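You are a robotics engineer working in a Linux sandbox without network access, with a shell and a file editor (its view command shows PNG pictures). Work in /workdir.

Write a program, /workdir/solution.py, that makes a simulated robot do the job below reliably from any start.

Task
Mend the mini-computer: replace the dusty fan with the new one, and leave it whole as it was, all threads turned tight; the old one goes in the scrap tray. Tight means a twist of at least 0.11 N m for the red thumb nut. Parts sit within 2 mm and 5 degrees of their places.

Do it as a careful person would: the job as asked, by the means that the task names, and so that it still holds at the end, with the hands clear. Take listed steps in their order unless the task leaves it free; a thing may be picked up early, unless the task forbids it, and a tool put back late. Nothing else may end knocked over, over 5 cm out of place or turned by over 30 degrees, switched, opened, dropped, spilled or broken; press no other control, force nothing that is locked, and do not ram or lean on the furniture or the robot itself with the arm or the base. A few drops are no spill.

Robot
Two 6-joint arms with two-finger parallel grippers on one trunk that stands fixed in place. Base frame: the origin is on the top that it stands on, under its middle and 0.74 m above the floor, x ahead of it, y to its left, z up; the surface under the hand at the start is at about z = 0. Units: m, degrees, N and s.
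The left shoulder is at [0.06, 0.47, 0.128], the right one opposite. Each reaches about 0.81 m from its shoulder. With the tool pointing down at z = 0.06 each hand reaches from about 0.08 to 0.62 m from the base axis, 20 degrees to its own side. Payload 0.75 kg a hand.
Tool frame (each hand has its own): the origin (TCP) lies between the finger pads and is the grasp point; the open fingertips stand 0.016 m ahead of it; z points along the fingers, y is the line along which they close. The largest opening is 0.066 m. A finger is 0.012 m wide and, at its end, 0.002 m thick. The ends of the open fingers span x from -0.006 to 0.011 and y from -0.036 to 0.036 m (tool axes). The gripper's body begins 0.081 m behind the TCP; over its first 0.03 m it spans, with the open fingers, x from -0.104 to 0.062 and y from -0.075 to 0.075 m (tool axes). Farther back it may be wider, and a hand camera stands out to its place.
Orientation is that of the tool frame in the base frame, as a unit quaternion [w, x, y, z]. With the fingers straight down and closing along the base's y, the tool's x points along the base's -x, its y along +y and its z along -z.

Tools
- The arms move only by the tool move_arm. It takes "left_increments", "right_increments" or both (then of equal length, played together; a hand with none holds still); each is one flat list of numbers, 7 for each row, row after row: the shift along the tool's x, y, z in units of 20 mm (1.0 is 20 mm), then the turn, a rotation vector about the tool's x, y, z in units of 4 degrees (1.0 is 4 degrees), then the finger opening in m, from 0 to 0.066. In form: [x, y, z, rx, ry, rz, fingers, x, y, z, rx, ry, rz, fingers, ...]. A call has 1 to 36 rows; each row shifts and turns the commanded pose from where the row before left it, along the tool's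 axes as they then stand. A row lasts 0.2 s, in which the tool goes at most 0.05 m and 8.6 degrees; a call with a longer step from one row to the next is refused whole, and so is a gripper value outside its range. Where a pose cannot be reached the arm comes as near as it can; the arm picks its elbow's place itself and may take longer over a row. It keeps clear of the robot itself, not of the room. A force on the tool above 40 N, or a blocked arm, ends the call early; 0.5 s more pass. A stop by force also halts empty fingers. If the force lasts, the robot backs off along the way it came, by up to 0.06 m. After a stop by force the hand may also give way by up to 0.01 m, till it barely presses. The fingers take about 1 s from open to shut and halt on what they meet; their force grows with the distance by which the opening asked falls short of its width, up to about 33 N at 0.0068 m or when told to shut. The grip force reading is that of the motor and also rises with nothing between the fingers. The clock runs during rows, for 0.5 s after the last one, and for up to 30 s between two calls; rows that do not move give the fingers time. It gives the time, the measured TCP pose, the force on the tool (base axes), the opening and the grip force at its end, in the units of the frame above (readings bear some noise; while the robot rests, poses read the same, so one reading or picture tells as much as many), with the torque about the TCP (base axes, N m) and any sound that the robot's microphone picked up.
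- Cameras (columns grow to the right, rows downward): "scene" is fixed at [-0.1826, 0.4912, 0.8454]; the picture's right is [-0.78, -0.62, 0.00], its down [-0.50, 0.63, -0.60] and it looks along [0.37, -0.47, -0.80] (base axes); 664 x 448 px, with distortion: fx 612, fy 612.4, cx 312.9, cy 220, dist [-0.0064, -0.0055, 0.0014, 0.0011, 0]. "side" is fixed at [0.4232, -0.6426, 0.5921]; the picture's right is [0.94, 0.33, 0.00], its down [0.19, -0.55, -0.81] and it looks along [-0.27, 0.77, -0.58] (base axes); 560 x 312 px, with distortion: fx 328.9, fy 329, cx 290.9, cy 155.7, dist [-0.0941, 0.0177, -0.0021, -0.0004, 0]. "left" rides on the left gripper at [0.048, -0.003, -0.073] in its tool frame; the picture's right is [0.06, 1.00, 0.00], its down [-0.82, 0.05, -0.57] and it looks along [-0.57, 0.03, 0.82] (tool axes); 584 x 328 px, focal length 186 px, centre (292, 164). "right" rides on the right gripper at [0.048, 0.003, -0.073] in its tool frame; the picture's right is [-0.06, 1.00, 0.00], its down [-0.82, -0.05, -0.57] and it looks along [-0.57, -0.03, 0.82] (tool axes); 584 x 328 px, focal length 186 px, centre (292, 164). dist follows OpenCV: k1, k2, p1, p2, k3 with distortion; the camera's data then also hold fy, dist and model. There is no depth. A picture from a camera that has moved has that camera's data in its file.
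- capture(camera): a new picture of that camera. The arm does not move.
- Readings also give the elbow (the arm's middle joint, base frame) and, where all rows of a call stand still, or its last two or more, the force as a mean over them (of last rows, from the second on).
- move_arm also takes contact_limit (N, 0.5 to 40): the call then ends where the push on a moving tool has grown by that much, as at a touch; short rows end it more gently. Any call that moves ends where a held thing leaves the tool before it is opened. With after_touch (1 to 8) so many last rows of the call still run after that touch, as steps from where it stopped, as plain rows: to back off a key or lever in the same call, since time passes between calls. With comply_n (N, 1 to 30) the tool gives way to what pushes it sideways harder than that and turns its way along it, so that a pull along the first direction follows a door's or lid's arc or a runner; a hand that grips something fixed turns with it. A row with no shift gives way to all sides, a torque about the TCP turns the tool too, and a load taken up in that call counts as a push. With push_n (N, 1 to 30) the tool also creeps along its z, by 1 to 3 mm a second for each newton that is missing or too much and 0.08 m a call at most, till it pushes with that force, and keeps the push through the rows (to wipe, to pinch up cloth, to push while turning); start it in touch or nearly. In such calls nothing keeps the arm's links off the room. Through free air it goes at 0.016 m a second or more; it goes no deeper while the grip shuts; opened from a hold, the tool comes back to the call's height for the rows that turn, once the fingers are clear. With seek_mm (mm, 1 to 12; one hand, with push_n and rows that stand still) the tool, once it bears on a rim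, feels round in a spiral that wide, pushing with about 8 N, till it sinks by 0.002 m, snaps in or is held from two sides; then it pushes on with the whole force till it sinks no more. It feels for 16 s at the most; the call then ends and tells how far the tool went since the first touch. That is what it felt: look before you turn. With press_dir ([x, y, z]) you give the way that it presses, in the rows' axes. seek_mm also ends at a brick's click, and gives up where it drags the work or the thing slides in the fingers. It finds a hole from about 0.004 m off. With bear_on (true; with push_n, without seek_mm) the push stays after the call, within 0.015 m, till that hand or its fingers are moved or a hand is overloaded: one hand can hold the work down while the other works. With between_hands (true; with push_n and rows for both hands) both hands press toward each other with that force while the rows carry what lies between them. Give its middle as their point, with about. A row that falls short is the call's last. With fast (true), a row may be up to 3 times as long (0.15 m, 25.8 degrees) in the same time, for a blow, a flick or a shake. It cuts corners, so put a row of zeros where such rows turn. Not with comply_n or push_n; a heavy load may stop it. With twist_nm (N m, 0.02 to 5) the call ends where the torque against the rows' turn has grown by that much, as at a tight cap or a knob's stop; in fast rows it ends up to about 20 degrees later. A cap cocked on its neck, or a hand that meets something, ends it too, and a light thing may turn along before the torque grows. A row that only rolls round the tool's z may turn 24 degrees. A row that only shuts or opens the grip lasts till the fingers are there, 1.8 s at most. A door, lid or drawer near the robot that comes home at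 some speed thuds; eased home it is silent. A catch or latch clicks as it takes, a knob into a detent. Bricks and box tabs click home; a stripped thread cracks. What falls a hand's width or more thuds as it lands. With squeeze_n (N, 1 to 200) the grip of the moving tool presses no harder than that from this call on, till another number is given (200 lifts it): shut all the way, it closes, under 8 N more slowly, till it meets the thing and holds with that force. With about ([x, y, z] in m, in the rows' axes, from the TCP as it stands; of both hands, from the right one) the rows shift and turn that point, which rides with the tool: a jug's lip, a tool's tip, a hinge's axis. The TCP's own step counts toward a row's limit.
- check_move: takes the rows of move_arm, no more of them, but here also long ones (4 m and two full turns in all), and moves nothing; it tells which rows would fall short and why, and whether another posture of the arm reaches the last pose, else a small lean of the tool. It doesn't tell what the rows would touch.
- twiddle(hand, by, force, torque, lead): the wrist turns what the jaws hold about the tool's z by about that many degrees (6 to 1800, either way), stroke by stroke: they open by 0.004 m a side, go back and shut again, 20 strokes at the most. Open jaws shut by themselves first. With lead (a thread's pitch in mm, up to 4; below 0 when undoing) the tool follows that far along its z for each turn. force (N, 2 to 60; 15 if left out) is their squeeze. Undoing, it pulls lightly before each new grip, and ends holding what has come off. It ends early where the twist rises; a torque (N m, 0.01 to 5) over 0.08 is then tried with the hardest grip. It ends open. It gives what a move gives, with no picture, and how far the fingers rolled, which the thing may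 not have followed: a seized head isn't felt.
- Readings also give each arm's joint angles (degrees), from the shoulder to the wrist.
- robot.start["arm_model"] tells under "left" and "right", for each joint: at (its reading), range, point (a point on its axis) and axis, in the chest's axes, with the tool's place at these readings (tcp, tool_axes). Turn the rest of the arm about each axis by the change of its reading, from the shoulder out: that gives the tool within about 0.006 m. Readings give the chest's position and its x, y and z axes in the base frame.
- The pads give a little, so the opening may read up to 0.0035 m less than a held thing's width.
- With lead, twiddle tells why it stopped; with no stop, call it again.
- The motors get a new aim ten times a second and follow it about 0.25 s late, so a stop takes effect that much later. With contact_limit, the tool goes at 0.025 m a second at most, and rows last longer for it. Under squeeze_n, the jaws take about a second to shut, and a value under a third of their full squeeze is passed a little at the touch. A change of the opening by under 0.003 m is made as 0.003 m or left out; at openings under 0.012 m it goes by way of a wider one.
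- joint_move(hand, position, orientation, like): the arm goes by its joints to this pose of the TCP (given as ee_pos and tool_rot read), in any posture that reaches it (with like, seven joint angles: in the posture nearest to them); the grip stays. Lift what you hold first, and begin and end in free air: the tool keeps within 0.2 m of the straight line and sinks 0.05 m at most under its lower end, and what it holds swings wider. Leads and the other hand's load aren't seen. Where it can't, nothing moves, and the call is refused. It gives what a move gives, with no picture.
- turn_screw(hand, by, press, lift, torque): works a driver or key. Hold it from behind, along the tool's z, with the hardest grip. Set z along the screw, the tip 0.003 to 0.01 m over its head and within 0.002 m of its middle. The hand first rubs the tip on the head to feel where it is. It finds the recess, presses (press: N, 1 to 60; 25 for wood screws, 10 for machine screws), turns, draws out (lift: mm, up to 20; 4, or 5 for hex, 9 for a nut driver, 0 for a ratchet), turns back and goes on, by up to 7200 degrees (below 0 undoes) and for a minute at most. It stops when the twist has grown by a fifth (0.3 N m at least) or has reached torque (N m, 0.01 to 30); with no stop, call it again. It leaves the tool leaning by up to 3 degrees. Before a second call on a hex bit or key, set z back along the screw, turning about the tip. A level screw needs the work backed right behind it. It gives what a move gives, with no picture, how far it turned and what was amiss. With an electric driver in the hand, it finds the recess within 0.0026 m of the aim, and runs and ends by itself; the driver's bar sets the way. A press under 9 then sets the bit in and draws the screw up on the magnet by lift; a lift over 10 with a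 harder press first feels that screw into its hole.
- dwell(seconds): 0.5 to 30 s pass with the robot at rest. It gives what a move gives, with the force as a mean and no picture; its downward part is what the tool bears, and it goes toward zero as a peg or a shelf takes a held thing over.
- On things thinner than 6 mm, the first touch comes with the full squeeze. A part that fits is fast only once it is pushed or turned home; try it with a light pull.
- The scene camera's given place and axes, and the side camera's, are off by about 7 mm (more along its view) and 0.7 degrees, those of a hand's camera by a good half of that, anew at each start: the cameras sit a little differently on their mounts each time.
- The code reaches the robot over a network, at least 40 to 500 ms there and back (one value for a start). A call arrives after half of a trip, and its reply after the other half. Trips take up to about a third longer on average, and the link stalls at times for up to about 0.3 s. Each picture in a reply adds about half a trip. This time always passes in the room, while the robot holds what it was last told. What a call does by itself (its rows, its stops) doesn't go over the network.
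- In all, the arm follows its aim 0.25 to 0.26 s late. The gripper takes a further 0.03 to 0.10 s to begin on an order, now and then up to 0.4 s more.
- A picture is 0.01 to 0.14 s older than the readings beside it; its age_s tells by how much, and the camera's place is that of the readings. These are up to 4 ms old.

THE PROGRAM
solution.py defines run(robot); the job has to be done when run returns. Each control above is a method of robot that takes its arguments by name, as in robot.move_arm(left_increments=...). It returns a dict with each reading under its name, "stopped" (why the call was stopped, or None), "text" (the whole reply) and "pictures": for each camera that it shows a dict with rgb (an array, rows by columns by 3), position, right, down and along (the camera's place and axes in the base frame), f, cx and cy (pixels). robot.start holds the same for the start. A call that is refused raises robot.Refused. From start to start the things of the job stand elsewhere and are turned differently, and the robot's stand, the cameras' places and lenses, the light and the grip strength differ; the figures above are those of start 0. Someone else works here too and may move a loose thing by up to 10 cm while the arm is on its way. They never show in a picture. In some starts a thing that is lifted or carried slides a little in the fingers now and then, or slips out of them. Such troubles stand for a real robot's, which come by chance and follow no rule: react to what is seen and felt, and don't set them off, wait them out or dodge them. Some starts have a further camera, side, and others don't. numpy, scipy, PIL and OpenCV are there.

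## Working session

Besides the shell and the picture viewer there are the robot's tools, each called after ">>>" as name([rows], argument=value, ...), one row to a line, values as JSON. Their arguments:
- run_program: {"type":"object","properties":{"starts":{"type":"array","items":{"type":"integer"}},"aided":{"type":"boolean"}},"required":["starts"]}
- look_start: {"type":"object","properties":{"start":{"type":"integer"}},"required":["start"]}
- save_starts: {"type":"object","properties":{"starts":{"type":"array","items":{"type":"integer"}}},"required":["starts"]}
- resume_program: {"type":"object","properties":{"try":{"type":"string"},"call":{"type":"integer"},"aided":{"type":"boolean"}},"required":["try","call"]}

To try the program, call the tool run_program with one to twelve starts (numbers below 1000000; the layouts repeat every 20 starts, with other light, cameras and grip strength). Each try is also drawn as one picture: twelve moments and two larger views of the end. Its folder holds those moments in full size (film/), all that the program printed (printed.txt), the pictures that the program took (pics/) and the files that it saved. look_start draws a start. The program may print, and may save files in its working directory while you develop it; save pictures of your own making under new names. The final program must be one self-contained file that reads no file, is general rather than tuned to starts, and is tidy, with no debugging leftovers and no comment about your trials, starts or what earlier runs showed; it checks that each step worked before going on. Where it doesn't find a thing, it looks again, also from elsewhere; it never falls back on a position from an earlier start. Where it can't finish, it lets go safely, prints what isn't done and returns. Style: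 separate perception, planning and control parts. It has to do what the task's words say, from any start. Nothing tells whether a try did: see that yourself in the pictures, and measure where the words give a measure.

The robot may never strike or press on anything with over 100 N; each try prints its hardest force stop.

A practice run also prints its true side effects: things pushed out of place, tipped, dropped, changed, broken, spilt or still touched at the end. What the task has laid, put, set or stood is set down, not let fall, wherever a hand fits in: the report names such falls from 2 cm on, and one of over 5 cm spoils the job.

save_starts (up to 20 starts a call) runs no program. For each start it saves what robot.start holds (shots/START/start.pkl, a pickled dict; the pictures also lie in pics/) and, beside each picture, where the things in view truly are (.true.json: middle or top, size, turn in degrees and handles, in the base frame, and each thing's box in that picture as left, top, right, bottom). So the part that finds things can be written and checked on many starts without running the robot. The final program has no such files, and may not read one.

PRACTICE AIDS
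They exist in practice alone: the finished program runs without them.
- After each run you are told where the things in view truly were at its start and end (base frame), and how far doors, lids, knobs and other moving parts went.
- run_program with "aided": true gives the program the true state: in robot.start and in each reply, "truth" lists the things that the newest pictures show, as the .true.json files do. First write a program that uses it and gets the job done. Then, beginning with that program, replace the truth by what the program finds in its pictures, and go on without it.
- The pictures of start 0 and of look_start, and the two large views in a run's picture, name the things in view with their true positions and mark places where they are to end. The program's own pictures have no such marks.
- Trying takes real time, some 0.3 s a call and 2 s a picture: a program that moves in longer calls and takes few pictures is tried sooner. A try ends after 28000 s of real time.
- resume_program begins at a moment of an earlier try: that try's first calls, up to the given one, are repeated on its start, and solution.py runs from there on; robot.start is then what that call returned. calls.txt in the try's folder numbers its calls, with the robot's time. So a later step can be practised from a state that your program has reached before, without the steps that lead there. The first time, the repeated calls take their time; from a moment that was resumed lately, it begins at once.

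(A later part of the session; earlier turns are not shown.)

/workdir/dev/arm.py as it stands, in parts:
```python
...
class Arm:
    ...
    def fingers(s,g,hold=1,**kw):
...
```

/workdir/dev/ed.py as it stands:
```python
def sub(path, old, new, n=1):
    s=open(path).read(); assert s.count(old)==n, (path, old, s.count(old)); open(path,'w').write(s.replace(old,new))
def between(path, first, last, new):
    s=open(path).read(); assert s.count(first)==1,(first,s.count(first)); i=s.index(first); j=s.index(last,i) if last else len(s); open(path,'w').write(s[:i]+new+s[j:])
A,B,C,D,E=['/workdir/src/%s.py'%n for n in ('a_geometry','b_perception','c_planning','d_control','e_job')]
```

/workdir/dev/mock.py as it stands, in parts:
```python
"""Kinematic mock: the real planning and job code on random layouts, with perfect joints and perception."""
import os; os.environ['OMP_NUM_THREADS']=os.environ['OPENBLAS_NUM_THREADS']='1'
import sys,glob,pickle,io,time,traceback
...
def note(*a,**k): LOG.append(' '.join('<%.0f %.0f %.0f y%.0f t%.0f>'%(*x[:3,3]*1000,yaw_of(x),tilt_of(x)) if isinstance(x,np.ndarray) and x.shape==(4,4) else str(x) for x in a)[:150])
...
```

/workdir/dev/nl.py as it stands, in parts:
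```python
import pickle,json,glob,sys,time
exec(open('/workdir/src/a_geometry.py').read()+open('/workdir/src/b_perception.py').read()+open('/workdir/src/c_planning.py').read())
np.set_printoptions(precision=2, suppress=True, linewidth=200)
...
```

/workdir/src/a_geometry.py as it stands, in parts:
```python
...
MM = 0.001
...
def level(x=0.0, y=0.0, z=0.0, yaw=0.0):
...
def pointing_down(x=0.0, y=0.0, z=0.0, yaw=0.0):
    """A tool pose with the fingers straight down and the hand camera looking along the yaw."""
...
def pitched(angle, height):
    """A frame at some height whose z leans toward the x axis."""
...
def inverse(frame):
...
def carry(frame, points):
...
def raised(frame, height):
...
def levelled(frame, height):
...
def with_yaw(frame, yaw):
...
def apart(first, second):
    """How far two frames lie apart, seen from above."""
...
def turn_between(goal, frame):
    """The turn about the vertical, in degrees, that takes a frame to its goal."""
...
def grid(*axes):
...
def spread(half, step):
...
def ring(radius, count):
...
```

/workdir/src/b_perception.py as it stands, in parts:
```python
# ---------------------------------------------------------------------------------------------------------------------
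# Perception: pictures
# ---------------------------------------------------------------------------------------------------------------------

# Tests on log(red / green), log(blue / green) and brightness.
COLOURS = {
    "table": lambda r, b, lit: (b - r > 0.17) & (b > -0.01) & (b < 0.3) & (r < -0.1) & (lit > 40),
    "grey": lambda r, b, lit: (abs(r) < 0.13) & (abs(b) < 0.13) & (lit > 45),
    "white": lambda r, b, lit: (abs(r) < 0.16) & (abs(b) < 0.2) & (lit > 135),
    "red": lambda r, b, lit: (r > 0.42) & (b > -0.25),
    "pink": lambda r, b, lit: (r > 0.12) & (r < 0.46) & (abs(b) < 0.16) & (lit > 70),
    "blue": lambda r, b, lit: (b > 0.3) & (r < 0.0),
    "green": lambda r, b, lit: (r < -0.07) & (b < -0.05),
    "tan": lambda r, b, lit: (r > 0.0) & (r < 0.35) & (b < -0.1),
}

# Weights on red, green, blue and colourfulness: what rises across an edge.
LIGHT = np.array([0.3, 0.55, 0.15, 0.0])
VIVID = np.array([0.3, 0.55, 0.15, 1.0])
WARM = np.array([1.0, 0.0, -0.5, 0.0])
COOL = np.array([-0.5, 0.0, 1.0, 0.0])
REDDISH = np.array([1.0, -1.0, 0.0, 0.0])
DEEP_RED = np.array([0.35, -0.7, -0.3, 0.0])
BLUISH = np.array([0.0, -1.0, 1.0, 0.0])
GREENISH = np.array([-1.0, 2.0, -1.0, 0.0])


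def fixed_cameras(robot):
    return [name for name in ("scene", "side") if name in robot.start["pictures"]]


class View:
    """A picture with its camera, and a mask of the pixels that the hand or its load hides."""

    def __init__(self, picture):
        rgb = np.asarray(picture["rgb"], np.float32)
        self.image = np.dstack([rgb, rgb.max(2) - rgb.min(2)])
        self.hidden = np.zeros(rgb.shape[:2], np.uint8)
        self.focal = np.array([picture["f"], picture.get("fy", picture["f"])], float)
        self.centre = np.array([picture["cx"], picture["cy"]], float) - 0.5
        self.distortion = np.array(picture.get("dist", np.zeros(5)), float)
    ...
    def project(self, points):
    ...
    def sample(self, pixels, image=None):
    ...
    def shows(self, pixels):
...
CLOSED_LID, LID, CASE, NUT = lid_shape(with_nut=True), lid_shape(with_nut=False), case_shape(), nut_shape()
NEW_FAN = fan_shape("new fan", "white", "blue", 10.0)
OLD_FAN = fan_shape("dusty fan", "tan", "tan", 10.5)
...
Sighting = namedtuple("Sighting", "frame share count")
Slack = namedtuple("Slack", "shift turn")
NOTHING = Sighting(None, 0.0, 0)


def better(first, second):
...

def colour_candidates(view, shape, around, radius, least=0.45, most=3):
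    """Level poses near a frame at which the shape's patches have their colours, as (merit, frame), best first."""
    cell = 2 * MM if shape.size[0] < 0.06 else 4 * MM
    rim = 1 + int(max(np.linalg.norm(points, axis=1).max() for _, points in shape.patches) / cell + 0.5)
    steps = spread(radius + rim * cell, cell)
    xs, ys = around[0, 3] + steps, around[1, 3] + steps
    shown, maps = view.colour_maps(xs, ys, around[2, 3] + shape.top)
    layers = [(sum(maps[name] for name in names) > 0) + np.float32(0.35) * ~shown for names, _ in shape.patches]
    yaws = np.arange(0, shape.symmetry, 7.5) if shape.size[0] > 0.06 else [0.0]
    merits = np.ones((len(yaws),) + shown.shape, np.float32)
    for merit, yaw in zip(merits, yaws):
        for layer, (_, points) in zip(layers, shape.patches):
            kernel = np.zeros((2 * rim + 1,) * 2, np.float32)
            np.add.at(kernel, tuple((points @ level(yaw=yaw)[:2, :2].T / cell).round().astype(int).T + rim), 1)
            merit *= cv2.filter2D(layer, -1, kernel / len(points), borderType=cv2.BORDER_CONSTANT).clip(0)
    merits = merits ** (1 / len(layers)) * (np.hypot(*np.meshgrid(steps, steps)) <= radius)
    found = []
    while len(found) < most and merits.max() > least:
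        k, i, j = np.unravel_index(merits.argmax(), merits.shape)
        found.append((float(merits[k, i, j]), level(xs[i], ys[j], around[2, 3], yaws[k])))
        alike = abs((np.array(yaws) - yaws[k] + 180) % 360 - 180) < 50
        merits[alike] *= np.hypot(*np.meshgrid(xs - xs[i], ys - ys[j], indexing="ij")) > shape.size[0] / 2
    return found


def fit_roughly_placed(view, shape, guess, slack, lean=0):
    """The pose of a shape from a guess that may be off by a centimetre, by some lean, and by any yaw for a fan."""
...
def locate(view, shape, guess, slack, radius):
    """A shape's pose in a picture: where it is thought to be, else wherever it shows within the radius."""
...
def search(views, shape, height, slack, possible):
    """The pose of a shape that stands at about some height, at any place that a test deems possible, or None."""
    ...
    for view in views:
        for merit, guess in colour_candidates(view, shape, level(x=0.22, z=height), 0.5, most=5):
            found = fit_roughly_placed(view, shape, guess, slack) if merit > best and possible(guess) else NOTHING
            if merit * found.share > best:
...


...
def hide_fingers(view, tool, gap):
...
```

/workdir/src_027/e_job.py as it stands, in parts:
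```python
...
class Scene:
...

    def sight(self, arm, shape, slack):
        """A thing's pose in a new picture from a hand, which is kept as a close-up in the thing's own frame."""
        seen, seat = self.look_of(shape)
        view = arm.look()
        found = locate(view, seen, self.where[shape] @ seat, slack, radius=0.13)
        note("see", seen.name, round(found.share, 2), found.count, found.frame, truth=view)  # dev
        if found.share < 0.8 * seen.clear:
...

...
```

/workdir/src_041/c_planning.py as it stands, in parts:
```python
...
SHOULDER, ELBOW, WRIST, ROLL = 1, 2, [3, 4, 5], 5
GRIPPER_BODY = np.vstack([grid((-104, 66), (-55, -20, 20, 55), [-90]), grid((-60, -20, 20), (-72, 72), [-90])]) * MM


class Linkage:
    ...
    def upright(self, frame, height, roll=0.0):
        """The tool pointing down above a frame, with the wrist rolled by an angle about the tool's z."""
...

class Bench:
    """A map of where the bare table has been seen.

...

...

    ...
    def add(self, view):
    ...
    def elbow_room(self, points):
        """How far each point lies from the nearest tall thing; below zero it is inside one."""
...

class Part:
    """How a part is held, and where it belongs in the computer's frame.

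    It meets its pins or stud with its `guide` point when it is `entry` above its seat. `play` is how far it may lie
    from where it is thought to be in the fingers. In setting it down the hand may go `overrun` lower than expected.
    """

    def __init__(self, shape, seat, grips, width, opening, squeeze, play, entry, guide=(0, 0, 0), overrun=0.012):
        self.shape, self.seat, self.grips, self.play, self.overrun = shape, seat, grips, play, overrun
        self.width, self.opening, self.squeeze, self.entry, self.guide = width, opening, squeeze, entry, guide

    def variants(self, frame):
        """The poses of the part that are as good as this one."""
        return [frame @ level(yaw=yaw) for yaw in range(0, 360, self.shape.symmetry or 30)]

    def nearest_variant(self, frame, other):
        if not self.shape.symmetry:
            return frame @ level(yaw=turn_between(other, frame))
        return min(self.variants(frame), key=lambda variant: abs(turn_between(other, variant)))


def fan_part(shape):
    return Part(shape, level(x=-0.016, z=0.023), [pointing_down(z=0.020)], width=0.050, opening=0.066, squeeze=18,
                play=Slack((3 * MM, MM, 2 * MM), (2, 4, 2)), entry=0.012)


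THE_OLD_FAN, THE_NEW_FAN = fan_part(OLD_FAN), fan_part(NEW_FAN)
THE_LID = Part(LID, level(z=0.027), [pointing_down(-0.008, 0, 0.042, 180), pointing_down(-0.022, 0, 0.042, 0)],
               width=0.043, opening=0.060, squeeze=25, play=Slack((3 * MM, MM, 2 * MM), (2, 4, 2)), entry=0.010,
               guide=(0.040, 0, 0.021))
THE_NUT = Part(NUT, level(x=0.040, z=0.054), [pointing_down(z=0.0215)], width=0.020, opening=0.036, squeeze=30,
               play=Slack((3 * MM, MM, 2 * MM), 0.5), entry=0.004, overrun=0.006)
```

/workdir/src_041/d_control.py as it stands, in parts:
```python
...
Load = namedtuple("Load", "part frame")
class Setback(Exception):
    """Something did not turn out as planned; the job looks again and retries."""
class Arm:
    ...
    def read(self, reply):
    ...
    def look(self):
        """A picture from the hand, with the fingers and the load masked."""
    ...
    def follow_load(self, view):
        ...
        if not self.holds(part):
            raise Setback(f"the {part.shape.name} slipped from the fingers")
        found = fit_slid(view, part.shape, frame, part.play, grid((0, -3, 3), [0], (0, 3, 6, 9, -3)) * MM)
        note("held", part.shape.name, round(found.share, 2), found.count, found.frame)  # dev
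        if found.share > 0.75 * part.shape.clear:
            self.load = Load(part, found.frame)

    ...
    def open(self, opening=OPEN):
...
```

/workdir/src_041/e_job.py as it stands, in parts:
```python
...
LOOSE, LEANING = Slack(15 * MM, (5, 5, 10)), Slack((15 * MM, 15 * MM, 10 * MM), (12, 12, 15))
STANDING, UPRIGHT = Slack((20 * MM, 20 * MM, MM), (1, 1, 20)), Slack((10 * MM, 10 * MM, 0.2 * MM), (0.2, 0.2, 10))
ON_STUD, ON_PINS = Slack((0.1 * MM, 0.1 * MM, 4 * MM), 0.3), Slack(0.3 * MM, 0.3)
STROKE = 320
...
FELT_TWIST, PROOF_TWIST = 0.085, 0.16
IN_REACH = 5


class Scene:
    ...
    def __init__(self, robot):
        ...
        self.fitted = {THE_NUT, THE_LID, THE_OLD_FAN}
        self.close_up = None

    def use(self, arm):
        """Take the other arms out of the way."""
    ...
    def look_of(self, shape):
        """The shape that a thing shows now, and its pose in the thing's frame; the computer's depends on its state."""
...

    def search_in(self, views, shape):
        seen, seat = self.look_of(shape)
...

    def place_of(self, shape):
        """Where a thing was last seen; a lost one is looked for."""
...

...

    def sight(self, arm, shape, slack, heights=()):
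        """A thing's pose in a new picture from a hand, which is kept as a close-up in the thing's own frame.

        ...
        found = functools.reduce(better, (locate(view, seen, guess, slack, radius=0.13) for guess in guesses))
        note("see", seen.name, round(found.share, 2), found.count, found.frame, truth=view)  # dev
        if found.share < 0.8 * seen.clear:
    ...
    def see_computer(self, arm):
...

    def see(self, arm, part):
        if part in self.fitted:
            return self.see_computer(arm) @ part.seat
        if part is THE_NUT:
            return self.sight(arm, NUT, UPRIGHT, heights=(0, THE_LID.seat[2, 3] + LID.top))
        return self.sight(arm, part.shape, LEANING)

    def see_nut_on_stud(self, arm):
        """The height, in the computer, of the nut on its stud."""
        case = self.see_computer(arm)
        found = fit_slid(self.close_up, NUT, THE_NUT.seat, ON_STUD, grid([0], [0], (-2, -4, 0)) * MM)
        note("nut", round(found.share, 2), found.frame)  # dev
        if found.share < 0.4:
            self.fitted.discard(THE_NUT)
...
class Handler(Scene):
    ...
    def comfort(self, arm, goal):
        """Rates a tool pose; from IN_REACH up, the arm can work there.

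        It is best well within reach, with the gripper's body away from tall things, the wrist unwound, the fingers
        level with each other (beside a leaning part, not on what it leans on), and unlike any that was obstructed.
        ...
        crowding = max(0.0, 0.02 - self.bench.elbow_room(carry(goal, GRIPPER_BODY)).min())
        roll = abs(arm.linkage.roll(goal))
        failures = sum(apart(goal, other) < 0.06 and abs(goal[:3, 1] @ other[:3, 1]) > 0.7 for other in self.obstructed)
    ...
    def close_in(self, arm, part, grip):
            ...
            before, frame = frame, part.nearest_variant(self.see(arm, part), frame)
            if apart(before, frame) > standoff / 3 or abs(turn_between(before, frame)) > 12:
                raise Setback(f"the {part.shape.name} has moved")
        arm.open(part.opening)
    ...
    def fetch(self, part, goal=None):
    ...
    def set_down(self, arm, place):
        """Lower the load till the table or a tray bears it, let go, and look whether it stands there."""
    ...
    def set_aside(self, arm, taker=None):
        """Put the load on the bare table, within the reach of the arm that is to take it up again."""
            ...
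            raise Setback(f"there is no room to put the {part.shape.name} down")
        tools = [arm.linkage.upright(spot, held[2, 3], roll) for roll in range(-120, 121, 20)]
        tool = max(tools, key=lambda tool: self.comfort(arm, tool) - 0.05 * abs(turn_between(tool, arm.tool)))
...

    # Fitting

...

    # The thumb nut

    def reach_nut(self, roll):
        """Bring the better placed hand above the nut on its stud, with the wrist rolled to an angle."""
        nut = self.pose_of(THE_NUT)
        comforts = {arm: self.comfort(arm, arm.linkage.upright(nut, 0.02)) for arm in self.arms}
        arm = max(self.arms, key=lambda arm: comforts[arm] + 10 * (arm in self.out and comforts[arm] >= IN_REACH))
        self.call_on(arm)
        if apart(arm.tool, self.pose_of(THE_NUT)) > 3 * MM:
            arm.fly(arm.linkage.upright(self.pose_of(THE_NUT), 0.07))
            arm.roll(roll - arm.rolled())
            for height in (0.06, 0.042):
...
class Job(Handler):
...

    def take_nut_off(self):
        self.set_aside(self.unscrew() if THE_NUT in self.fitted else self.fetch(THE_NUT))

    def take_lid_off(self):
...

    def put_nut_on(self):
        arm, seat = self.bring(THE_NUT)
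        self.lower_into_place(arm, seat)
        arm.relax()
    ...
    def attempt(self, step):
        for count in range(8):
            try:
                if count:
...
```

View /workdir/pics/z.png

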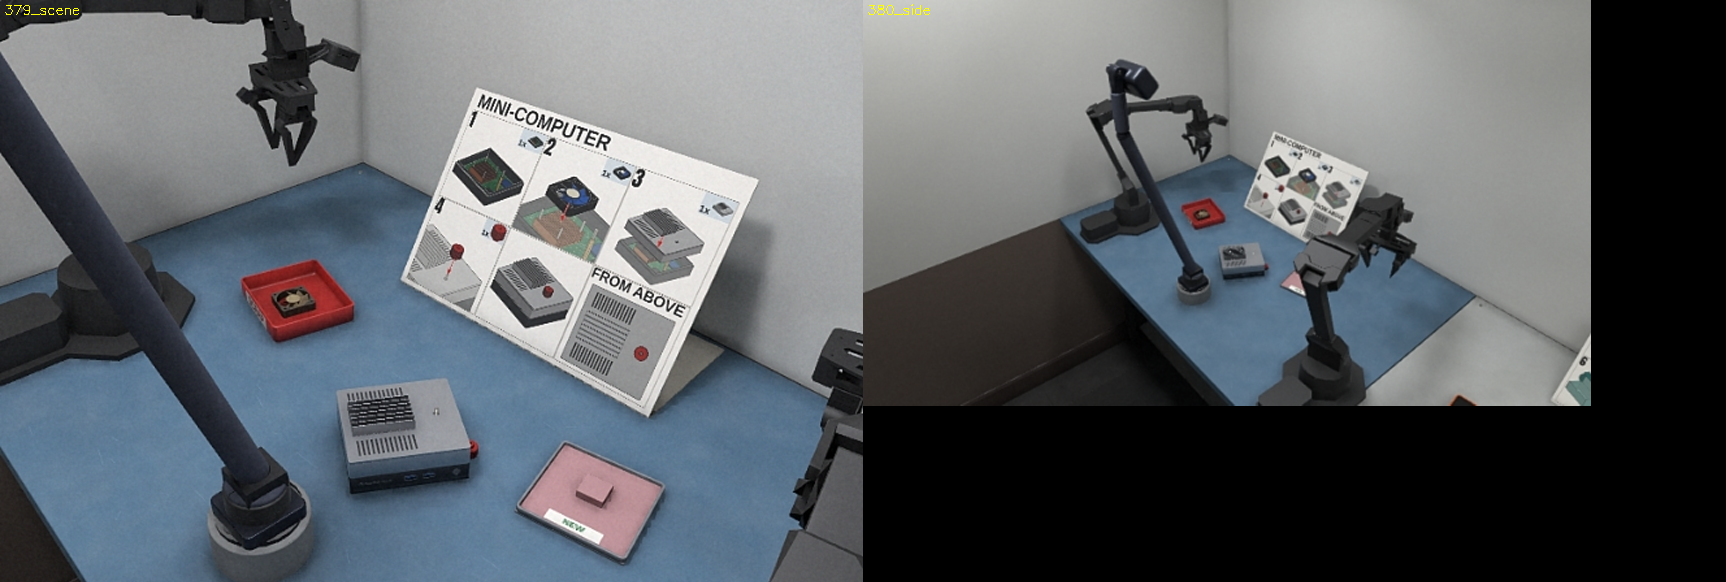

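```bash
cd /workdir && python3 - <<'EOF'
exec(open('/workdir/dev/ed.py').read())
# ---- perception
sub(B,'''def colour_candidates(view, shape, around, radius, least=0.45, most=3):
    """Level poses near a frame at which the shape's patches have their colours, as (merit, frame), best first."""''',
'''def colour_candidates(view, shape, around, radius, most=3, possible=lambda frame: True):
    """Possible level poses near a frame where the shape's patches have their colours: (merit, frame), best first."""''')
sub(B,'''    while len(found) < most and merits.max() > least:
        k, i, j = np.unravel_index(merits.argmax(), merits.shape)
        found.append((float(merits[k, i, j]), level(xs[i], ys[j], around[2, 3], yaws[k])))
''','''    while len(found) < most and merits.max() > 0.45:
        k, i, j = np.unravel_index(merits.argmax(), merits.shape)
        frame = level(xs[i], ys[j], around[2, 3], yaws[k])
        if possible(frame):
            found.append((float(merits[k, i, j]), frame))
''')
sub(B,'''level(x=0.22, z=height), 0.5, most=5):
            found = fit_roughly_placed(view, shape, guess, slack) if merit > best and possible(guess) else NOTHING''',
'''raised(TABLE_MIDDLE, height), TABLE_RADIUS, 5, possible):
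            found = fit_roughly_placed(view, shape, guess, slack) if merit > best else NOTHING''')
sub(B,'''NOTHING = Sighting(None, 0.0, 0)
''','''NOTHING = Sighting(None, 0.0, 0)
TABLE_MIDDLE, TABLE_RADIUS = level(x=0.22), 0.5
''')
s=open(B).read().rstrip('\n')+'''


# ---------------------------------------------------------------------------------------------------------------------
# Perception: the loose thumb nut, which may have fallen over
# ---------------------------------------------------------------------------------------------------------------------

# The nut is a knurled wheel on a narrow foot. It can stand, lean on its wheel, lie on its side or be upside down;
# for each of these tilts, the height of the wheel's middle. Its body is given from that middle.
NUT_RESTS = {0: 10 * MM, 38: 10.7 * MM, 90: 9.8 * MM, 180: 6 * MM}
NUT_BODY = [np.vstack([ring(radius, 24) + z * Z for z in ends]) * MM
            for radius, ends in ((9.6, (-5.5, 5.5)), (4.5, (-10, 0)))]
NutMatch = namedtuple("NutMatch", "likeness tilt frame")


def disc(size):
    return cv2.getStructuringElement(cv2.MORPH_ELLIPSE, (size, size))


def nut_template(view, frame, cell):
    """Weights that are up just inside the nut's outline and down just outside it, and the cell that shows its hole."""
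    def cells(points):
        return ((view.project(carry(frame, points)) - view.project(frame[:3, 3])) / cell + 44).clip(0, 88)

    mask = np.zeros((89, 89), np.float32)
    for solid in NUT_BODY:
        cv2.fillConvexPoly(mask, cv2.convexHull((8 * cells(solid)).astype(np.int32)), 1, shift=3)
    weights = 2 * mask - cv2.erode(mask, disc(9)) - cv2.dilate(mask, disc(9))
    top_shows = carry(inverse(frame), view.camera[:3, 3])[2] > 0
    return weights / max(abs(weights).sum(), 1), cells(Z * (5.4 if top_shows else -9.3) * MM).round().astype(int)


def nut_matches(view, place):
    """How well, and where within 8 mm of a place, the nut's outline and hole match for each way that it can rest.

    The frame of a match is level, with its x the way that the nut has fallen.
    """
    middle = carry(place, NUT_RESTS[0] * Z)
    pixel = view.project(middle)
    if not view.shows(pixel):
        return
    cell = 0.4 * MM * view.focal[0] / carry(inverse(view.camera), middle)[2]
    pixels = pixel + cell * np.dstack(np.meshgrid(spread(64, 1), spread(64, 1)))
    red, green = np.moveaxis(np.log(view.sample(pixels)[..., :2] + 8), -1, 0)
    redness = np.clip(4 * (red - green - 0.24), -1, 1) * view.shows(pixels)
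    holes = cv2.GaussianBlur(cv2.morphologyEx(red, cv2.MORPH_BLACKHAT, disc(15)), (0, 0), 1.5)
    holes = np.minimum(holes / (holes[44:85, 44:85].max() + 0.2), 1)
    shift_per_cell = cell * MM * np.linalg.pinv(view.project(middle + MM * np.array([X, Y])) - pixel)
    for tilt, height in NUT_RESTS.items():
        for yaw in range(0, 360 if tilt % 180 else 1, 6):
            frame = with_yaw(place, yaw)
            weights, (x, y) = nut_template(view, frame @ pitched(tilt, height), cell)
            scores = cv2.matchTemplate(redness, weights, cv2.TM_CCORR) + 0.4 * holes[y:y + 41, x:x + 41]
            _, likeness, _, best = cv2.minMaxLoc(scores)
            shift = (np.array(best) - 20 - (view.project(carry(place, height * Z)) - pixel) / cell) @ shift_per_cell
            yield NutMatch(likeness, tilt, level(*shift) @ frame)
'''
open(B,'w').write(s)
# ---- planning
sub(C,'''grid((-60, -20, 20), (-72, 72), [-90])]) * MM
''','''grid((-60, -20, 20), (-72, 72), [-90])]) * MM
OPEN_FINGERS = np.vstack([grid([0], (-36, 36), [16]), grid((-18, 25), (-55, 0, 55), [-30])]) * MM
''')
sub(C,'''class Bench:
''','''def room_beside(shape, frame, tool):
    """How far the gripper stays from a low thing, below zero if it reaches into it; endless if it is to work on it."""
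    points = carry(inverse(frame) @ tool, np.vstack([np.zeros(3), OPEN_FINGERS, GRIPPER_BODY]))
    beside = (abs(points[:, :2]) - shape.size[:2] / 2).max(1)
    return np.maximum(beside, points[:, 2] - shape.size[2]).min() if beside[0] > 0 else math.inf


class Bench:
''')
between(C,'class Part:',None,'''class Part:
    """How a part is held, and where it belongs in the computer's frame.

    It meets its pins or stud with its `guide` point when it is `entry` above its seat. `play` is how far it may lie
    from where it is thought to be in the fingers. In setting it down the hand may go `overrun` lower than expected.
    A part with a `tilt` has fallen over by that angle.
    """

    def __init__(self, shape, seat, grips, width, opening, squeeze, play, entry, guide=(0, 0, 0), overrun=0.012,
                 tilt=0):
        self.shape, self.seat, self.grips, self.play, self.overrun = shape, seat, grips, play, overrun
        self.width, self.opening, self.squeeze, self.entry, self.guide = width, opening, squeeze, entry, guide
        self.tilt, self.symmetry = tilt, 360 if tilt % 180 else shape.symmetry

    def variants(self, frame):
        """The poses of the part that are as good as this one."""
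        return [frame @ level(yaw=yaw) for yaw in range(0, 360, self.symmetry or 30)]

    def nearest_variant(self, frame, other):
        if not self.symmetry:
            return frame @ level(yaw=turn_between(other, frame))
        return min(self.variants(frame), key=lambda variant: abs(turn_between(other, variant)))


def fan_part(shape):
    return Part(shape, level(x=-0.016, z=0.023), [pointing_down(z=0.020)], width=0.050, opening=0.066, squeeze=18,
                play=Slack((3 * MM, MM, 2 * MM), (2, 4, 2)), entry=0.012)


def nut_grip(tilt, pitch):
    """A grip across the wheel of a nut that rests at some tilt, with the tool leaning the same way by a pitch."""
    return pitched(pitch, NUT_RESTS[tilt]) @ pointing_down(z=0.0115)


def nut_part(tilt, pitch):
    return Part(NUT, level(x=0.040, z=0.054), [nut_grip(tilt, pitch)], width=0.020, opening=0.036, squeeze=30,
                play=Slack((3 * MM, MM, 2 * MM), 0.5), entry=0.004, overrun=0.006, tilt=tilt)


THE_OLD_FAN, THE_NEW_FAN = fan_part(OLD_FAN), fan_part(NEW_FAN)
THE_LID = Part(LID, level(z=0.027), [pointing_down(-0.008, 0, 0.042, 180), pointing_down(-0.022, 0, 0.042, 0)],
               width=0.043, opening=0.060, squeeze=25, play=Slack((3 * MM, MM, 2 * MM), (2, 4, 2)), entry=0.010,
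               guide=(0.040, 0, 0.021))
# A nut that is gripped at one of these stages and set down with the tool at RIGHTING_PITCH comes to rest at the next.
NUT_STAGES, RIGHTING_PITCH = [nut_part(180, 30), nut_part(90, 12), nut_part(38, 0), nut_part(0, 0)], -40
THE_NUT = NUT_STAGES[-1]
''')
# ---- control
sub(D,'''            raise Setback(f"the {part.shape.name} slipped from the fingers")
''','''            raise Setback(f"the {part.shape.name} slipped from the fingers")
        if part.tilt:
            return
''')
# ---- job
sub(E,'''STANDING, UPRIGHT = Slack((20 * MM, 20 * MM, MM), (1, 1, 20)), Slack((10 * MM, 10 * MM, 0.2 * MM), (0.2, 0.2, 10))
''','''STANDING = Slack((20 * MM, 20 * MM, MM), (1, 1, 20))
''')
sub(E,'''IN_REACH = 5
''','''IN_REACH, MOVED_AT_MOST = 5, 0.13
''')
sub(E,'''        self.close_up = None

''','''        self.nut, self.close_up = THE_NUT, None

''')
between(E,'    def search_in(self','    def place_of(self','''    def may_stand(self, shape, frame):
        return self.bench.elbow_room(frame[:3, 3]) > -0.7 * shape.size[0]

    def search_in(self, views, shape):
        if shape is NUT:
            self.find_nut(views, TABLE_MIDDLE, TABLE_RADIUS)
            return
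        seen, seat = self.look_of(shape)
        leans = shape in (NEW_FAN, OLD_FAN)
        frame = search(views, seen, 0.006 if leans else seat[2, 3], LEANING if leans else STANDING,
                       functools.partial(self.may_stand, shape))
        note("spot", shape.name, frame)  # dev
        if frame is not None:
            self.where[shape] = frame if leans else levelled(frame, 0)
            self.lost.discard(shape)

    def find_nut(self, views, around, radius):
        """Learn where the loose nut rests, on the table or on the lid, and which way up; else it counts as lost."""
        areas = [(levelled(around, 0), radius), (raised(self.where[CASE], THE_LID.seat[2, 3] + LID.top), 0.09)]
        matches = [match for view in views for area in areas
                   for _, place in colour_candidates(view, NUT, *area, 6, functools.partial(self.may_stand, NUT))
                   for match in nut_matches(view, place)]
        best = max(matches, key=lambda match: match.likeness + 0.03 * (match.tilt == self.nut.tilt), default=None)
        note("find nut", *(best or ()), {t: round(max([m.likeness for m in matches if m.tilt == t] + [0]), 2) for t in NUT_RESTS}, truth=True)  # dev
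        if best is None or best.likeness < 0.7:
            self.lost.add(NUT)
            return
        self.where[NUT], self.nut = best.frame, next(stage for stage in NUT_STAGES if stage.tilt == best.tilt)
        self.lost.discard(NUT)

''')
between(E,'    def sight(self','        note("see"','''    def sight(self, arm, shape, slack):
        """A thing's pose in a new picture from a hand, which is kept as a close-up in the thing's own frame."""
        seen, seat = self.look_of(shape)
        view = arm.look()
        found = locate(view, seen, self.where[shape] @ seat, slack, MOVED_AT_MOST)
''')
between(E,'    def see(self','    def see_nut_on_stud','''    def see(self, arm, part):
        if part in self.fitted:
            return self.see_computer(arm) @ part.seat
        if part.shape is not NUT:
            return self.sight(arm, part.shape, LEANING)
        self.find_nut([arm.look()], self.where[NUT], MOVED_AT_MOST)
        if NUT in self.lost:
            raise Setback("the thumb nut is not where it was")
        if self.nut is not part:
            raise Setback(f"the thumb nut rests at a tilt of {self.nut.tilt} degrees")
        return self.where[NUT]

''')
between(E,'        It is best well within reach','        roll = abs(arm.linkage.roll','''        It is best well within reach, with the gripper away from other things, the wrist unwound, the fingers level
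        with each other (beside a leaning part, not on what it leans on), and unlike any that was obstructed.
        """
        looks = [(frame, *self.look_of(shape)) for shape, frame in self.where.items()]
        crowding = max(0.0, 0.02 - self.bench.elbow_room(carry(goal, GRIPPER_BODY)).min())
        crowding += 2.5 * max(0.0, *(0.01 - room_beside(seen, frame @ seat, goal) for frame, seen, seat in looks))
''')
sub(E,"abs(turn_between(before, frame)) > 12:\n                raise","abs(turn_between(before, frame)) > 25:\n                raise")
between(E,'        tools = [arm.linkage.upright(spot','    # Fitting','''        tools = [with_yaw(spot, yaw) @ inverse(held) for yaw in range(0, 360, 20)]
        tool = max(tools, key=lambda tool: self.comfort(arm, tool) - 0.05 * abs(turn_between(tool, arm.tool)))
        self.set_down(arm, tool @ held)

''')
sub(E,'''    # The thumb nut

''','''    # The thumb nut

    def right_nut(self):
        """Stand the loose nut up, stage by stage, if it has fallen over."""
        for fallen, righted in zip(NUT_STAGES, NUT_STAGES[1:]):
            if self.nut is fallen:
                arm = self.fetch(fallen)
                arm.load = Load(righted, inverse(nut_grip(righted.tilt, RIGHTING_PITCH)))
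                self.set_aside(arm)

''')
sub(E,'''    def take_nut_off(self):
''','''    def take_nut_off(self):
        self.right_nut()
''')
sub(E,'''    def put_nut_on(self):
''','''    def put_nut_on(self):
        self.right_nut()
''')
sub(E,"for count in range(8):\n            try:","for count in range(12):\n            try:")
EOF
cat > dev/t67.py <<'EOF'
exec(open('/workdir/dev/nl.py').read())
def mkview(d):
    v=View(d['picture']); v.camera=d['camera']; hide_fingers(v,d['tool'],d['gap']); return v
data=pickle.load(open('/workdir/dev/nuts.pkl','rb')); M={}; S=[]; E=[]; t0=time.time()
for run,d,T,tilt in data[::int(sys.argv[1])]:
    v=mkview(d); ms=[m for h in (0,.05) for _,p in colour_candidates(v,NUT,levelled(T,h),.13,6) for m in nut_matches(v,p)]
    tilt=tilt or 0; r={t:max((m for m in ms if m.tilt==t),key=lambda m:m.likeness) for t in NUT_RESTS}
    M.setdefault(tilt,[]).append(r[tilt].likeness-max(x.likeness for k,x in r.items() if k!=tilt)); S.append(r[tilt].likeness)
    if run[:3]!='028': E.append(apart(r[0].frame,T))
    if S[-1]<.8 or M[tilt][-1]<.02 or (run[:3]!='028' and E[-1]>.002): print(run,d['call'],tilt,{k:round(x.likeness,2) for k,x in r.items()},apart(r[tilt].frame,T))
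print(*['\n  %d (%d): %s'%(k,len(m),np.percentile(m,[0,2,10,25,50])) for k,m in sorted(M.items())],'\n  score',np.percentile(S,[0,1,10,50]),'vs edges mm',np.percentile(E,[50,90,99])*1000,(time.time()-t0)/len(S))
EOF
python3 dev/t67.py 1
```

```text
023_start5 79 0 {0: 1.11, 38: 0.87, 90: 0.66, 180: 1.05} 0.0037182809065408155
023_start5 247 0 {0: 1.09, 38: 0.76, 90: 0.61, 180: 0.93} 0.002826929142180945
023_start5 249 0 {0: 1.13, 38: 0.78, 90: 0.69, 180: 0.97} 0.0039206193459884455
023_start8 109 0 {0: 1.13, 38: 0.84, 90: 0.71, 180: 1.2} 0.00047910544651403583
023_start8 323 0 {0: 1.12, 38: 0.78, 90: 0.64, 180: 0.88} 0.003851735295465755
024_start14 294 0 {0: 1.16, 38: 0.76, 90: 0.57, 180: 1.15} 0.00014329679325776447
024_start17 418 0 {0: 1.17, 38: 0.83, 90: 0.65, 180: 1.18} 0.0006677765666666906
024_start5 83 0 {0: 1.08, 38: 0.85, 90: 0.69, 180: 1.08} 0.0006089044087761416
024_start7 83 0 {0: 1.11, 38: 0.88, 90: 0.7, 180: 1.15} 0.00026713809336326855
024_start8 302 0 {0: 1.16, 38: 0.84, 90: 0.62, 180: 1.17} 0.0003783002281255446
025_start20 87 0 {0: 1.15, 38: 0.86, 90: 0.72, 180: 1.2} 0.00028769387148510505
025_start20 275 0 {0: 1.1, 38: 0.85, 90: 0.62, 180: 1.11} 0.0002901135605026749
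025_start25 78 0 {0: 1.18, 38: 0.87, 90: 0.67, 180: 1.2} 0.0004330621266687652
025_start26 91 0 {0: 1.16, 38: 0.92, 90: 0.7, 180: 1.16} 0.0006127006243026647
025_start28 98 0 {0: 1.12, 38: 0.87, 90: 0.71, 180: 1.14} 0.0005632642941937955
025_start28 287 0 {0: 1.12, 38: 0.81, 90: 0.63, 180: 1.18} 0.00019087884970092183
025_start35 82 0 {0: 1.11, 38: 0.8, 90: 0.66, 180: 1.17} 0.00010395327137520663
025_start35 320 0 {0: 1.14, 38: 0.78, 90: 0.7, 180: 1.19} 7.644234212233855e-05
025_start37 265 0 {0: 1.07, 38: 0.79, 90: 0.6, 180: 1.08} 0.0004987202006809258
025_start37 269 0 {0: 1.13, 38: 0.88, 90: 0.69, 180: 1.13} 0.0003583129382808685
027_start20 280 0 {0: 1.12, 38: 0.87, 90: 0.6, 180: 1.13} 0.0002619260722336161
027_start20 282 0 {0: 1.14, 38: 0.86, 90: 0.65, 180: 1.2} 0.00041171020908922025
027_start22 115 0 {0: 1.2, 38: 0.91, 90: 0.74, 180: 1.2} 0.0005847178003344813
027_start22 293 0 {0: 1.09, 38: 0.82, 90: 0.64, 180: 1.08} 0.00019659864580294303
027_start24 299 0 {0: 1.2, 38: 0.78, 90: 0.69, 180: 1.19} 0.00035779717326159065
027_start30 297 0 {0: 1.17, 38: 0.79, 90: 0.68, 180: 1.16} 0.0002580243900173427
027_start34 317 0 {0: 1.13, 38: 0.78, 90: 0.71, 180: 1.17} 0.0006312803622319636
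027_start36 278 0 {0: 1.18, 38: 0.9, 90: 0.66, 180: 1.18} 0.00020741439731635481
028_start42 103 0 {0: 1.1, 38: 0.8, 90: 0.63, 180: 1.1} 0.002705000211653179
028_start45 79 0 {0: 0.79, 38: 0.64, 90: 0.46, 180: 0.64} 0.012475710885967897Traceback (most recent call last):
  File "/workdir/dev/t67.py", line 7, in <module>
    tilt=tilt or 0; r={t:max((m for m in ms if m.tilt==t),key=lambda m:m.likeness) for t in NUT_RESTS}
                         ~~~^^^^^^^^^^^^^^^^^^^^^^^^^^^^^^^^^^^^^^^^^^^^^^^^^^^^^^
ValueError: max() iterable argument is empty
```

```bash
cd /workdir && python3 - <<'EOF'
exec(open('/workdir/dev/ed.py').read())
sub(B,"    holes = np.minimum(holes / (holes[44:85, 44:85].max() + 0.2), 1)\n","    holes /= cv2.dilate(holes, np.ones((41, 41))) + 0.2\n")
sub('/workdir/dev/t67.py',"    tilt=tilt or 0;","    if not ms: print(run,'none'); continue\n    tilt=tilt or 0;")
EOF
python3 dev/t67.py 1
```

```text
023_start5 79 0 {0: 1.11, 38: 0.74, 90: 0.65, 180: 0.96} 0.0037182809065408155
023_start5 247 0 {0: 1.09, 38: 0.74, 90: 0.61, 180: 0.93} 0.002826929142180945
023_start5 249 0 {0: 1.12, 38: 0.78, 90: 0.71, 180: 0.96} 0.004092886782832791
023_start8 323 0 {0: 1.12, 38: 0.78, 90: 0.65, 180: 0.88} 0.003851735295465755
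024_start17 418 0 {0: 1.13, 38: 0.76, 90: 0.73, 180: 1.13} 0.00039998167664230864
025_start25 78 0 {0: 1.13, 38: 0.74, 90: 0.73, 180: 1.11} 0.0004330621266687652
027_start22 115 0 {0: 1.13, 38: 0.75, 90: 0.76, 180: 1.12} 0.0005847178003344813
027_start22 293 0 {0: 1.09, 38: 0.78, 90: 0.68, 180: 1.08} 0.00019659864580294303
027_start36 278 0 {0: 1.13, 38: 0.73, 90: 0.67, 180: 1.11} 0.00020741439731635481
028_start45 79 0 {0: 0.79, 38: 0.64, 90: 0.51, 180: 0.64} 0.012475710885967897
028_start47 80 180 {0: 1.03, 38: 0.7, 90: 0.63, 180: 1.04} 0.0046188527176850075
028_start49 none
028_start49 97 90 {0: 0.51, 38: 0.53, 90: 0.77, 180: 0.5} 0.004753522281968306
028_start51 84 90 {0: 0.55, 38: 0.55, 90: 0.68, 180: 0.57} 0.005154501808562629
029_start51 131 0 {0: 1.12, 38: 0.77, 90: 0.79, 180: 1.1} 0.00016456479359891715
031_start70 341 0 {0: 1.11, 38: 0.73, 90: 0.72, 180: 1.1} 0.0002885276328062451
037_start74 303 0 {0: 0.75, 38: 0.57, 90: 0.48, 180: 0.53} 0.0003907705773347759
037_start82 310 0 {0: 1.1, 38: 0.74, 90: 0.73, 180: 1.09} 0.00032639279491224177

  0 (254): [0.   0.02 0.04 0.07 0.11] 
  90 (7): [0.11 0.12 0.17 0.22 0.24] 
  180 (12): [0.01 0.01 0.03 0.04 0.05] 
  score [0.68 0.79 1.01 1.1 ] vs edges mm [0.36 0.6  3.32] 1.4769423785227123
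```

```bash
cd /workdir && python3 - <<'EOF'
exec(open('/workdir/dev/ed.py').read())
between(B,"            weights, (x, y) = nut_template",None,'''            weights, hole = nut_template(view, frame @ pitched(tilt, height), cell)
            _, outline, _, best = cv2.minMaxLoc(cv2.matchTemplate(redness, weights, cv2.TM_CCORR))
            shift = (np.array(best) - 20 - (view.project(carry(place, height * Z)) - pixel) / cell) @ shift_per_cell
            yield NutMatch(outline + 0.4 * holes[tuple(hole + best)[::-1]], tilt, level(*shift) @ frame)
''')
sub('/workdir/dev/t67.py',"M[tilt][-1]<.02","M[tilt][-1]<.05")
EOF
python3 dev/t67.py 1
```

```text
023_start5 79 0 {0: np.float32(1.11), 38: np.float32(0.74), 90: np.float32(0.65), 180: np.float32(0.92)} 0.0037182809065408155
023_start5 247 0 {0: np.float32(1.08), 38: np.float32(0.74), 90: np.float32(0.61), 180: np.float32(0.92)} 0.0028561585142971133
023_start5 249 0 {0: np.float32(1.12), 38: np.float32(0.77), 90: np.float32(0.71), 180: np.float32(0.93)} 0.004092886782832791
023_start8 323 0 {0: np.float32(1.12), 38: np.float32(0.78), 90: np.float32(0.64), 180: np.float32(0.84)} 0.003851735295465755
023_start9 409 0 {0: np.float32(1.1), 38: np.float32(0.8), 90: np.float32(0.7), 180: np.float32(1.05)} 0.00028104415590795336
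024_start17 418 0 {0: np.float32(1.13), 38: np.float32(0.76), 90: np.float32(0.72), 180: np.float32(1.11)} 0.00039998167664230864
024_start17 421 0 {0: np.float32(1.17), 38: np.float32(0.79), 90: np.float32(0.75), 180: np.float32(1.12)} 4.682189590322474e-05
025_start20 275 0 {0: np.float32(1.06), 38: np.float32(0.72), 90: np.float32(0.71), 180: np.float32(1.05)} 0.0005326775380900072
025_start25 78 0 {0: np.float32(1.13), 38: np.float32(0.72), 90: np.float32(0.73), 180: np.float32(1.11)} 0.0004330621266687652
025_start35 82 0 {0: np.float32(1.1), 38: np.float32(0.76), 90: np.float32(0.69), 180: np.float32(1.05)} 0.0002578923630605483
025_start35 320 0 {0: np.float32(1.1), 38: np.float32(0.73), 90: np.float32(0.75), 180: np.float32(1.06)} 0.0002806138871491857
025_start37 265 0 {0: np.float32(1.05), 38: np.float32(0.74), 90: np.float32(0.63), 180: np.float32(1.01)} 0.0004414813475747959
027_start22 115 0 {0: np.float32(1.13), 38: np.float32(0.75), 90: np.float32(0.74), 180: np.float32(1.12)} 0.0005847178003344813
027_start22 293 0 {0: np.float32(1.09), 38: np.float32(0.76), 90: np.float32(0.65), 180: np.float32(1.08)} 0.0005584671869383866
027_start24 299 0 {0: np.float32(1.11), 38: np.float32(0.77), 90: np.float32(0.7), 180: np.float32(1.09)} 0.00035779717326159065
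027_start33 339 0 {0: np.float32(1.13), 38: np.float32(0.72), 90: np.float32(0.7), 180: np.float32(1.09)} 0.00038379917624950993
027_start36 278 0 {0: np.float32(1.13), 38: np.float32(0.73), 90: np.float32(0.67), 180: np.float32(1.11)} 0.00020741439731635481
028_start45 79 0 {0: np.float32(0.79), 38: np.float32(0.62), 90: np.float32(0.46), 180: np.float32(0.57)} 0.011928725815650661
028_start47 80 180 {0: np.float32(1.03), 38: np.float32(0.68), 90: np.float32(0.62), 180: np.float32(1.04)} 0.0046188527176850075
028_start49 none
028_start49 97 90 {0: np.float32(0.51), 38: np.float32(0.53), 90: np.float32(0.76), 180: np.float32(0.5)} 0.004659373514673514
028_start51 84 90 {0: np.float32(0.55), 38: np.float32(0.55), 90: np.float32(0.68), 180: np.float32(0.57)} 0.005154501808562629
028_start53 86 180 {0: np.float32(0.95), 38: np.float32(0.69), 90: np.float32(0.73), 180: np.float32(1.0)} 0.021493502875008917
028_start53 95 180 {0: np.float32(1.0), 38: np.float32(0.76), 90: np.float32(0.78), 180: np.float32(1.05)} 0.021778743441428234
029_start45 90 0 {0: np.float32(1.09), 38: np.float32(0.74), 90: np.float32(0.71), 180: np.float32(1.05)} 0.00012946343639306068
029_start47 80 0 {0: np.float32(1.14), 38: np.float32(0.75), 90: np.float32(0.63), 180: np.float32(1.11)} 0.00015747670505017637
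029_start51 131 0 {0: np.float32(1.12), 38: np.float32(0.77), 90: np.float32(0.79), 180: np.float32(1.1)} 0.00016456479359891715
031_start67 293 0 {0: np.float32(1.03), 38: np.float32(0.77), 90: np.float32(0.62), 180: np.float32(0.98)} 0.00013405131060465836
031_start70 339 0 {0: np.float32(1.1), 38: np.float32(0.75), 90: np.float32(0.67), 180: np.float32(1.08)} 0.00021126677664074653
031_start70 341 0 {0: np.float32(1.11), 38: np.float32(0.71), 90: np.float32(0.72), 180: np.float32(1.1)} 0.0002885276328062451
037_start72 76 0 {0: np.float32(1.14), 38: np.float32(0.76), 90: np.float32(0.74), 180: np.float32(1.12)} 0.0004132999958567139
037_start73 92 0 {0: np.float32(1.12), 38: np.float32(0.74), 90: np.float32(0.71), 180: np.float32(1.09)} 0.00018842808116903987
037_start73 288 0 {0: np.float32(1.05), 38: np.float32(0.74), 90: np.float32(0.66), 180: np.float32(1.01)} 0.0003994356045821419
037_start74 303 0 {0: np.float32(0.73), 38: np.float32(0.47), 90: np.float32(0.48), 180: np.float32(0.49)} 0.0008152477690771707
037_start78 289 0 {0: np.float32(1.11), 38: np.float32(0.79), 90: np.float32(0.65), 180: np.float32(1.07)} 0.000402996119838537
037_start79 96 0 {0: np.float32(1.1), 38: np.float32(0.75), 90: np.float32(0.65), 180: np.float32(1.06)} 0.000131679087267396
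037_start82 310 0 {0: np.float32(1.09), 38: np.float32(0.74), 90: np.float32(0.67), 180: np.float32(1.05)} 0.00026233292303284666
037_start84 293 0 {0: np.float32(1.09), 38: np.float32(0.75), 90: np.float32(0.62), 180: np.float32(1.07)} 0.00045338660400531745
037_start87 258 0 {0: np.float32(0.93), 38: np.float32(0.68), 90: np.float32(0.53), 180: np.float32(0.92)} 0.00029222718948034894

  0 (254): [0.01 0.02 0.05 0.09 0.13] 
  90 (7): [0.11 0.12 0.17 0.22 0.25] 
  180 (12): [0.01 0.02 0.04 0.06 0.07] 
  score [0.68 0.78 1.01 1.1 ] vs edges mm [0.38 0.63 3.33] 1.4382518874856578
```

```bash
cd /workdir && cat > dev/t68.py <<'EOF'
import os; os.environ['OMP_NUM_THREADS']=os.environ['OPENBLAS_NUM_THREADS']='1'
exec(open('/workdir/dev/nl.py').read()); cv2.setNumThreads(1)
src=open('/workdir/src/b_perception.py').read(); src=src[src.index('def disc('):]
def mkview(d):
    v=View(d['picture']); v.camera=d['camera']; hide_fingers(v,d['tool'],d['gap']); return v
data=pickle.load(open('/workdir/dev/nuts.pkl','rb')); C=[]
for run,d,T,tilt in data:
    h=.05 if run in('028_start51','028_start53') else (T[2,3]>.03)*.05
    C.append([p for _,p in colour_candidates(mkview(d),NUT,levelled(T,h),.04,3)])
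N="    holes /= cv2.dilate(holes, np.ones((41, 41))) + 0.2\n"
for sigma,power,extra in eval(sys.argv[1]):
    s=src.replace("(0, 0), 1.5)","(0, 0), %s)"%sigma).replace(N,"    most = cv2.dilate(holes, np.ones((41, 41)))\n    holes = (holes / (most + 1e-6)) ** %s * most / (most + 0.2)\n"%power).replace("else 1, 6)","else 1, 30)")
    for a,b in extra: assert a in s; s=s.replace(a,b)
    exec(s); M={}
    for (run,d,T,tilt),ps in zip(data,C):
        v=mkview(d); ms=[m for p in ps for m in nut_matches(v,p)]
        if not ms: continue
        tilt=tilt or 0; r={t:max(m.likeness for m in ms if m.tilt==t) for t in NUT_RESTS}
        close=np.linalg.norm((d['camera']-T)[:3,3])<.165
        M.setdefault((tilt,bool(close)),[]).append(r[tilt]-max(x for k,x in r.items() if k!=tilt))
    print(sigma,power,extra,*['\n  %s (%d): %s'%(k,len(m),np.percentile(m,[0,2,10,25,50])) for k,m in sorted(M.items()) if k[0]!=90],flush=True)
EOF
python3 dev/t68.py "[(3,1,[]),(3,3,[]),(3,6,[]),(3,3,[('- 0.24','- 0.2')])]" > /tmp/a.txt & python3 dev/t68.py "[(2,3,[]),(4,4,[]),(3,3,[('5.4 if','5.1 if')]),(3,3,[('pitched(tilt, height)','pitched(tilt, .01)')])]" > /tmp/b.txt; wait; cat /tmp/a.txt /tmp/b.txt
```

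```text
3 1 [] 
  (0, False) (66): [0.01 0.02 0.05 0.06 0.09] 
  (0, True) (188): [-0.    0.01  0.04  0.07  0.12] 
  (180, False) (8): [0.   0.01 0.03 0.04 0.06] 
  (180, True) (4): [0.06 0.06 0.07 0.09 0.1 ]
3 3 [] 
  (0, False) (66): [-0.    0.02  0.1   0.13  0.16] 
  (0, True) (188): [0.05 0.07 0.1  0.16 0.22] 
  (180, False) (8): [0.02 0.03 0.06 0.1  0.12] 
  (180, True) (4): [0.15 0.15 0.16 0.18 0.21]
3 6 [] 
  (0, False) (66): [-0.03  0.02  0.11  0.18  0.21] 
  (0, True) (188): [0.09 0.11 0.17 0.22 0.28] 
  (180, False) (8): [0.04 0.05 0.09 0.13 0.18] 
  (180, True) (4): [0.23 0.23 0.24 0.24 0.28]
3 3 [('- 0.24', '- 0.2')] 
  (0, False) (66): [-0.02  0.01  0.1   0.14  0.17] 
  (0, True) (188): [0.03 0.08 0.12 0.17 0.23] 
  (180, False) (8): [0.04 0.04 0.06 0.1  0.12] 
  (180, True) (4): [0.17 0.17 0.18 0.2  0.21]
2 3 [] 
  (0, False) (66): [-0.02  0.02  0.11  0.16  0.2 ] 
  (0, True) (188): [0.06 0.07 0.12 0.2  0.25] 
  (180, False) (8): [0.03 0.04 0.09 0.11 0.13] 
  (180, True) (4): [0.19 0.2  0.2  0.21 0.24]
4 4 [] 
  (0, False) (66): [-0.    0.02  0.09  0.12  0.15] 
  (0, True) (188): [0.05 0.06 0.1  0.15 0.21] 
  (180, False) (8): [0.01 0.02 0.05 0.09 0.11] 
  (180, True) (4): [0.13 0.14 0.15 0.16 0.2 ]
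3 3 [('5.4 if', '5.1 if')] 
  (0, False) (66): [-0.    0.03  0.1   0.14  0.17] 
  (0, True) (188): [0.04 0.06 0.09 0.16 0.22] 
  (180, False) (8): [0.09 0.1  0.11 0.11 0.13] 
  (180, True) (4): [0.15 0.16 0.18 0.22 0.26]
3 3 [('pitched(tilt, height)', 'pitched(tilt, .01)')] 
  (0, False) (66): [-0.01  0.06  0.1   0.13  0.15] 
  (0, True) (188): [0.07 0.09 0.15 0.19 0.23] 
  (180, False) (8): [-0.01 -0.01  0.02  0.07  0.09] 
  (180, True) (4): [0.12 0.12 0.14 0.17 0.21]
```

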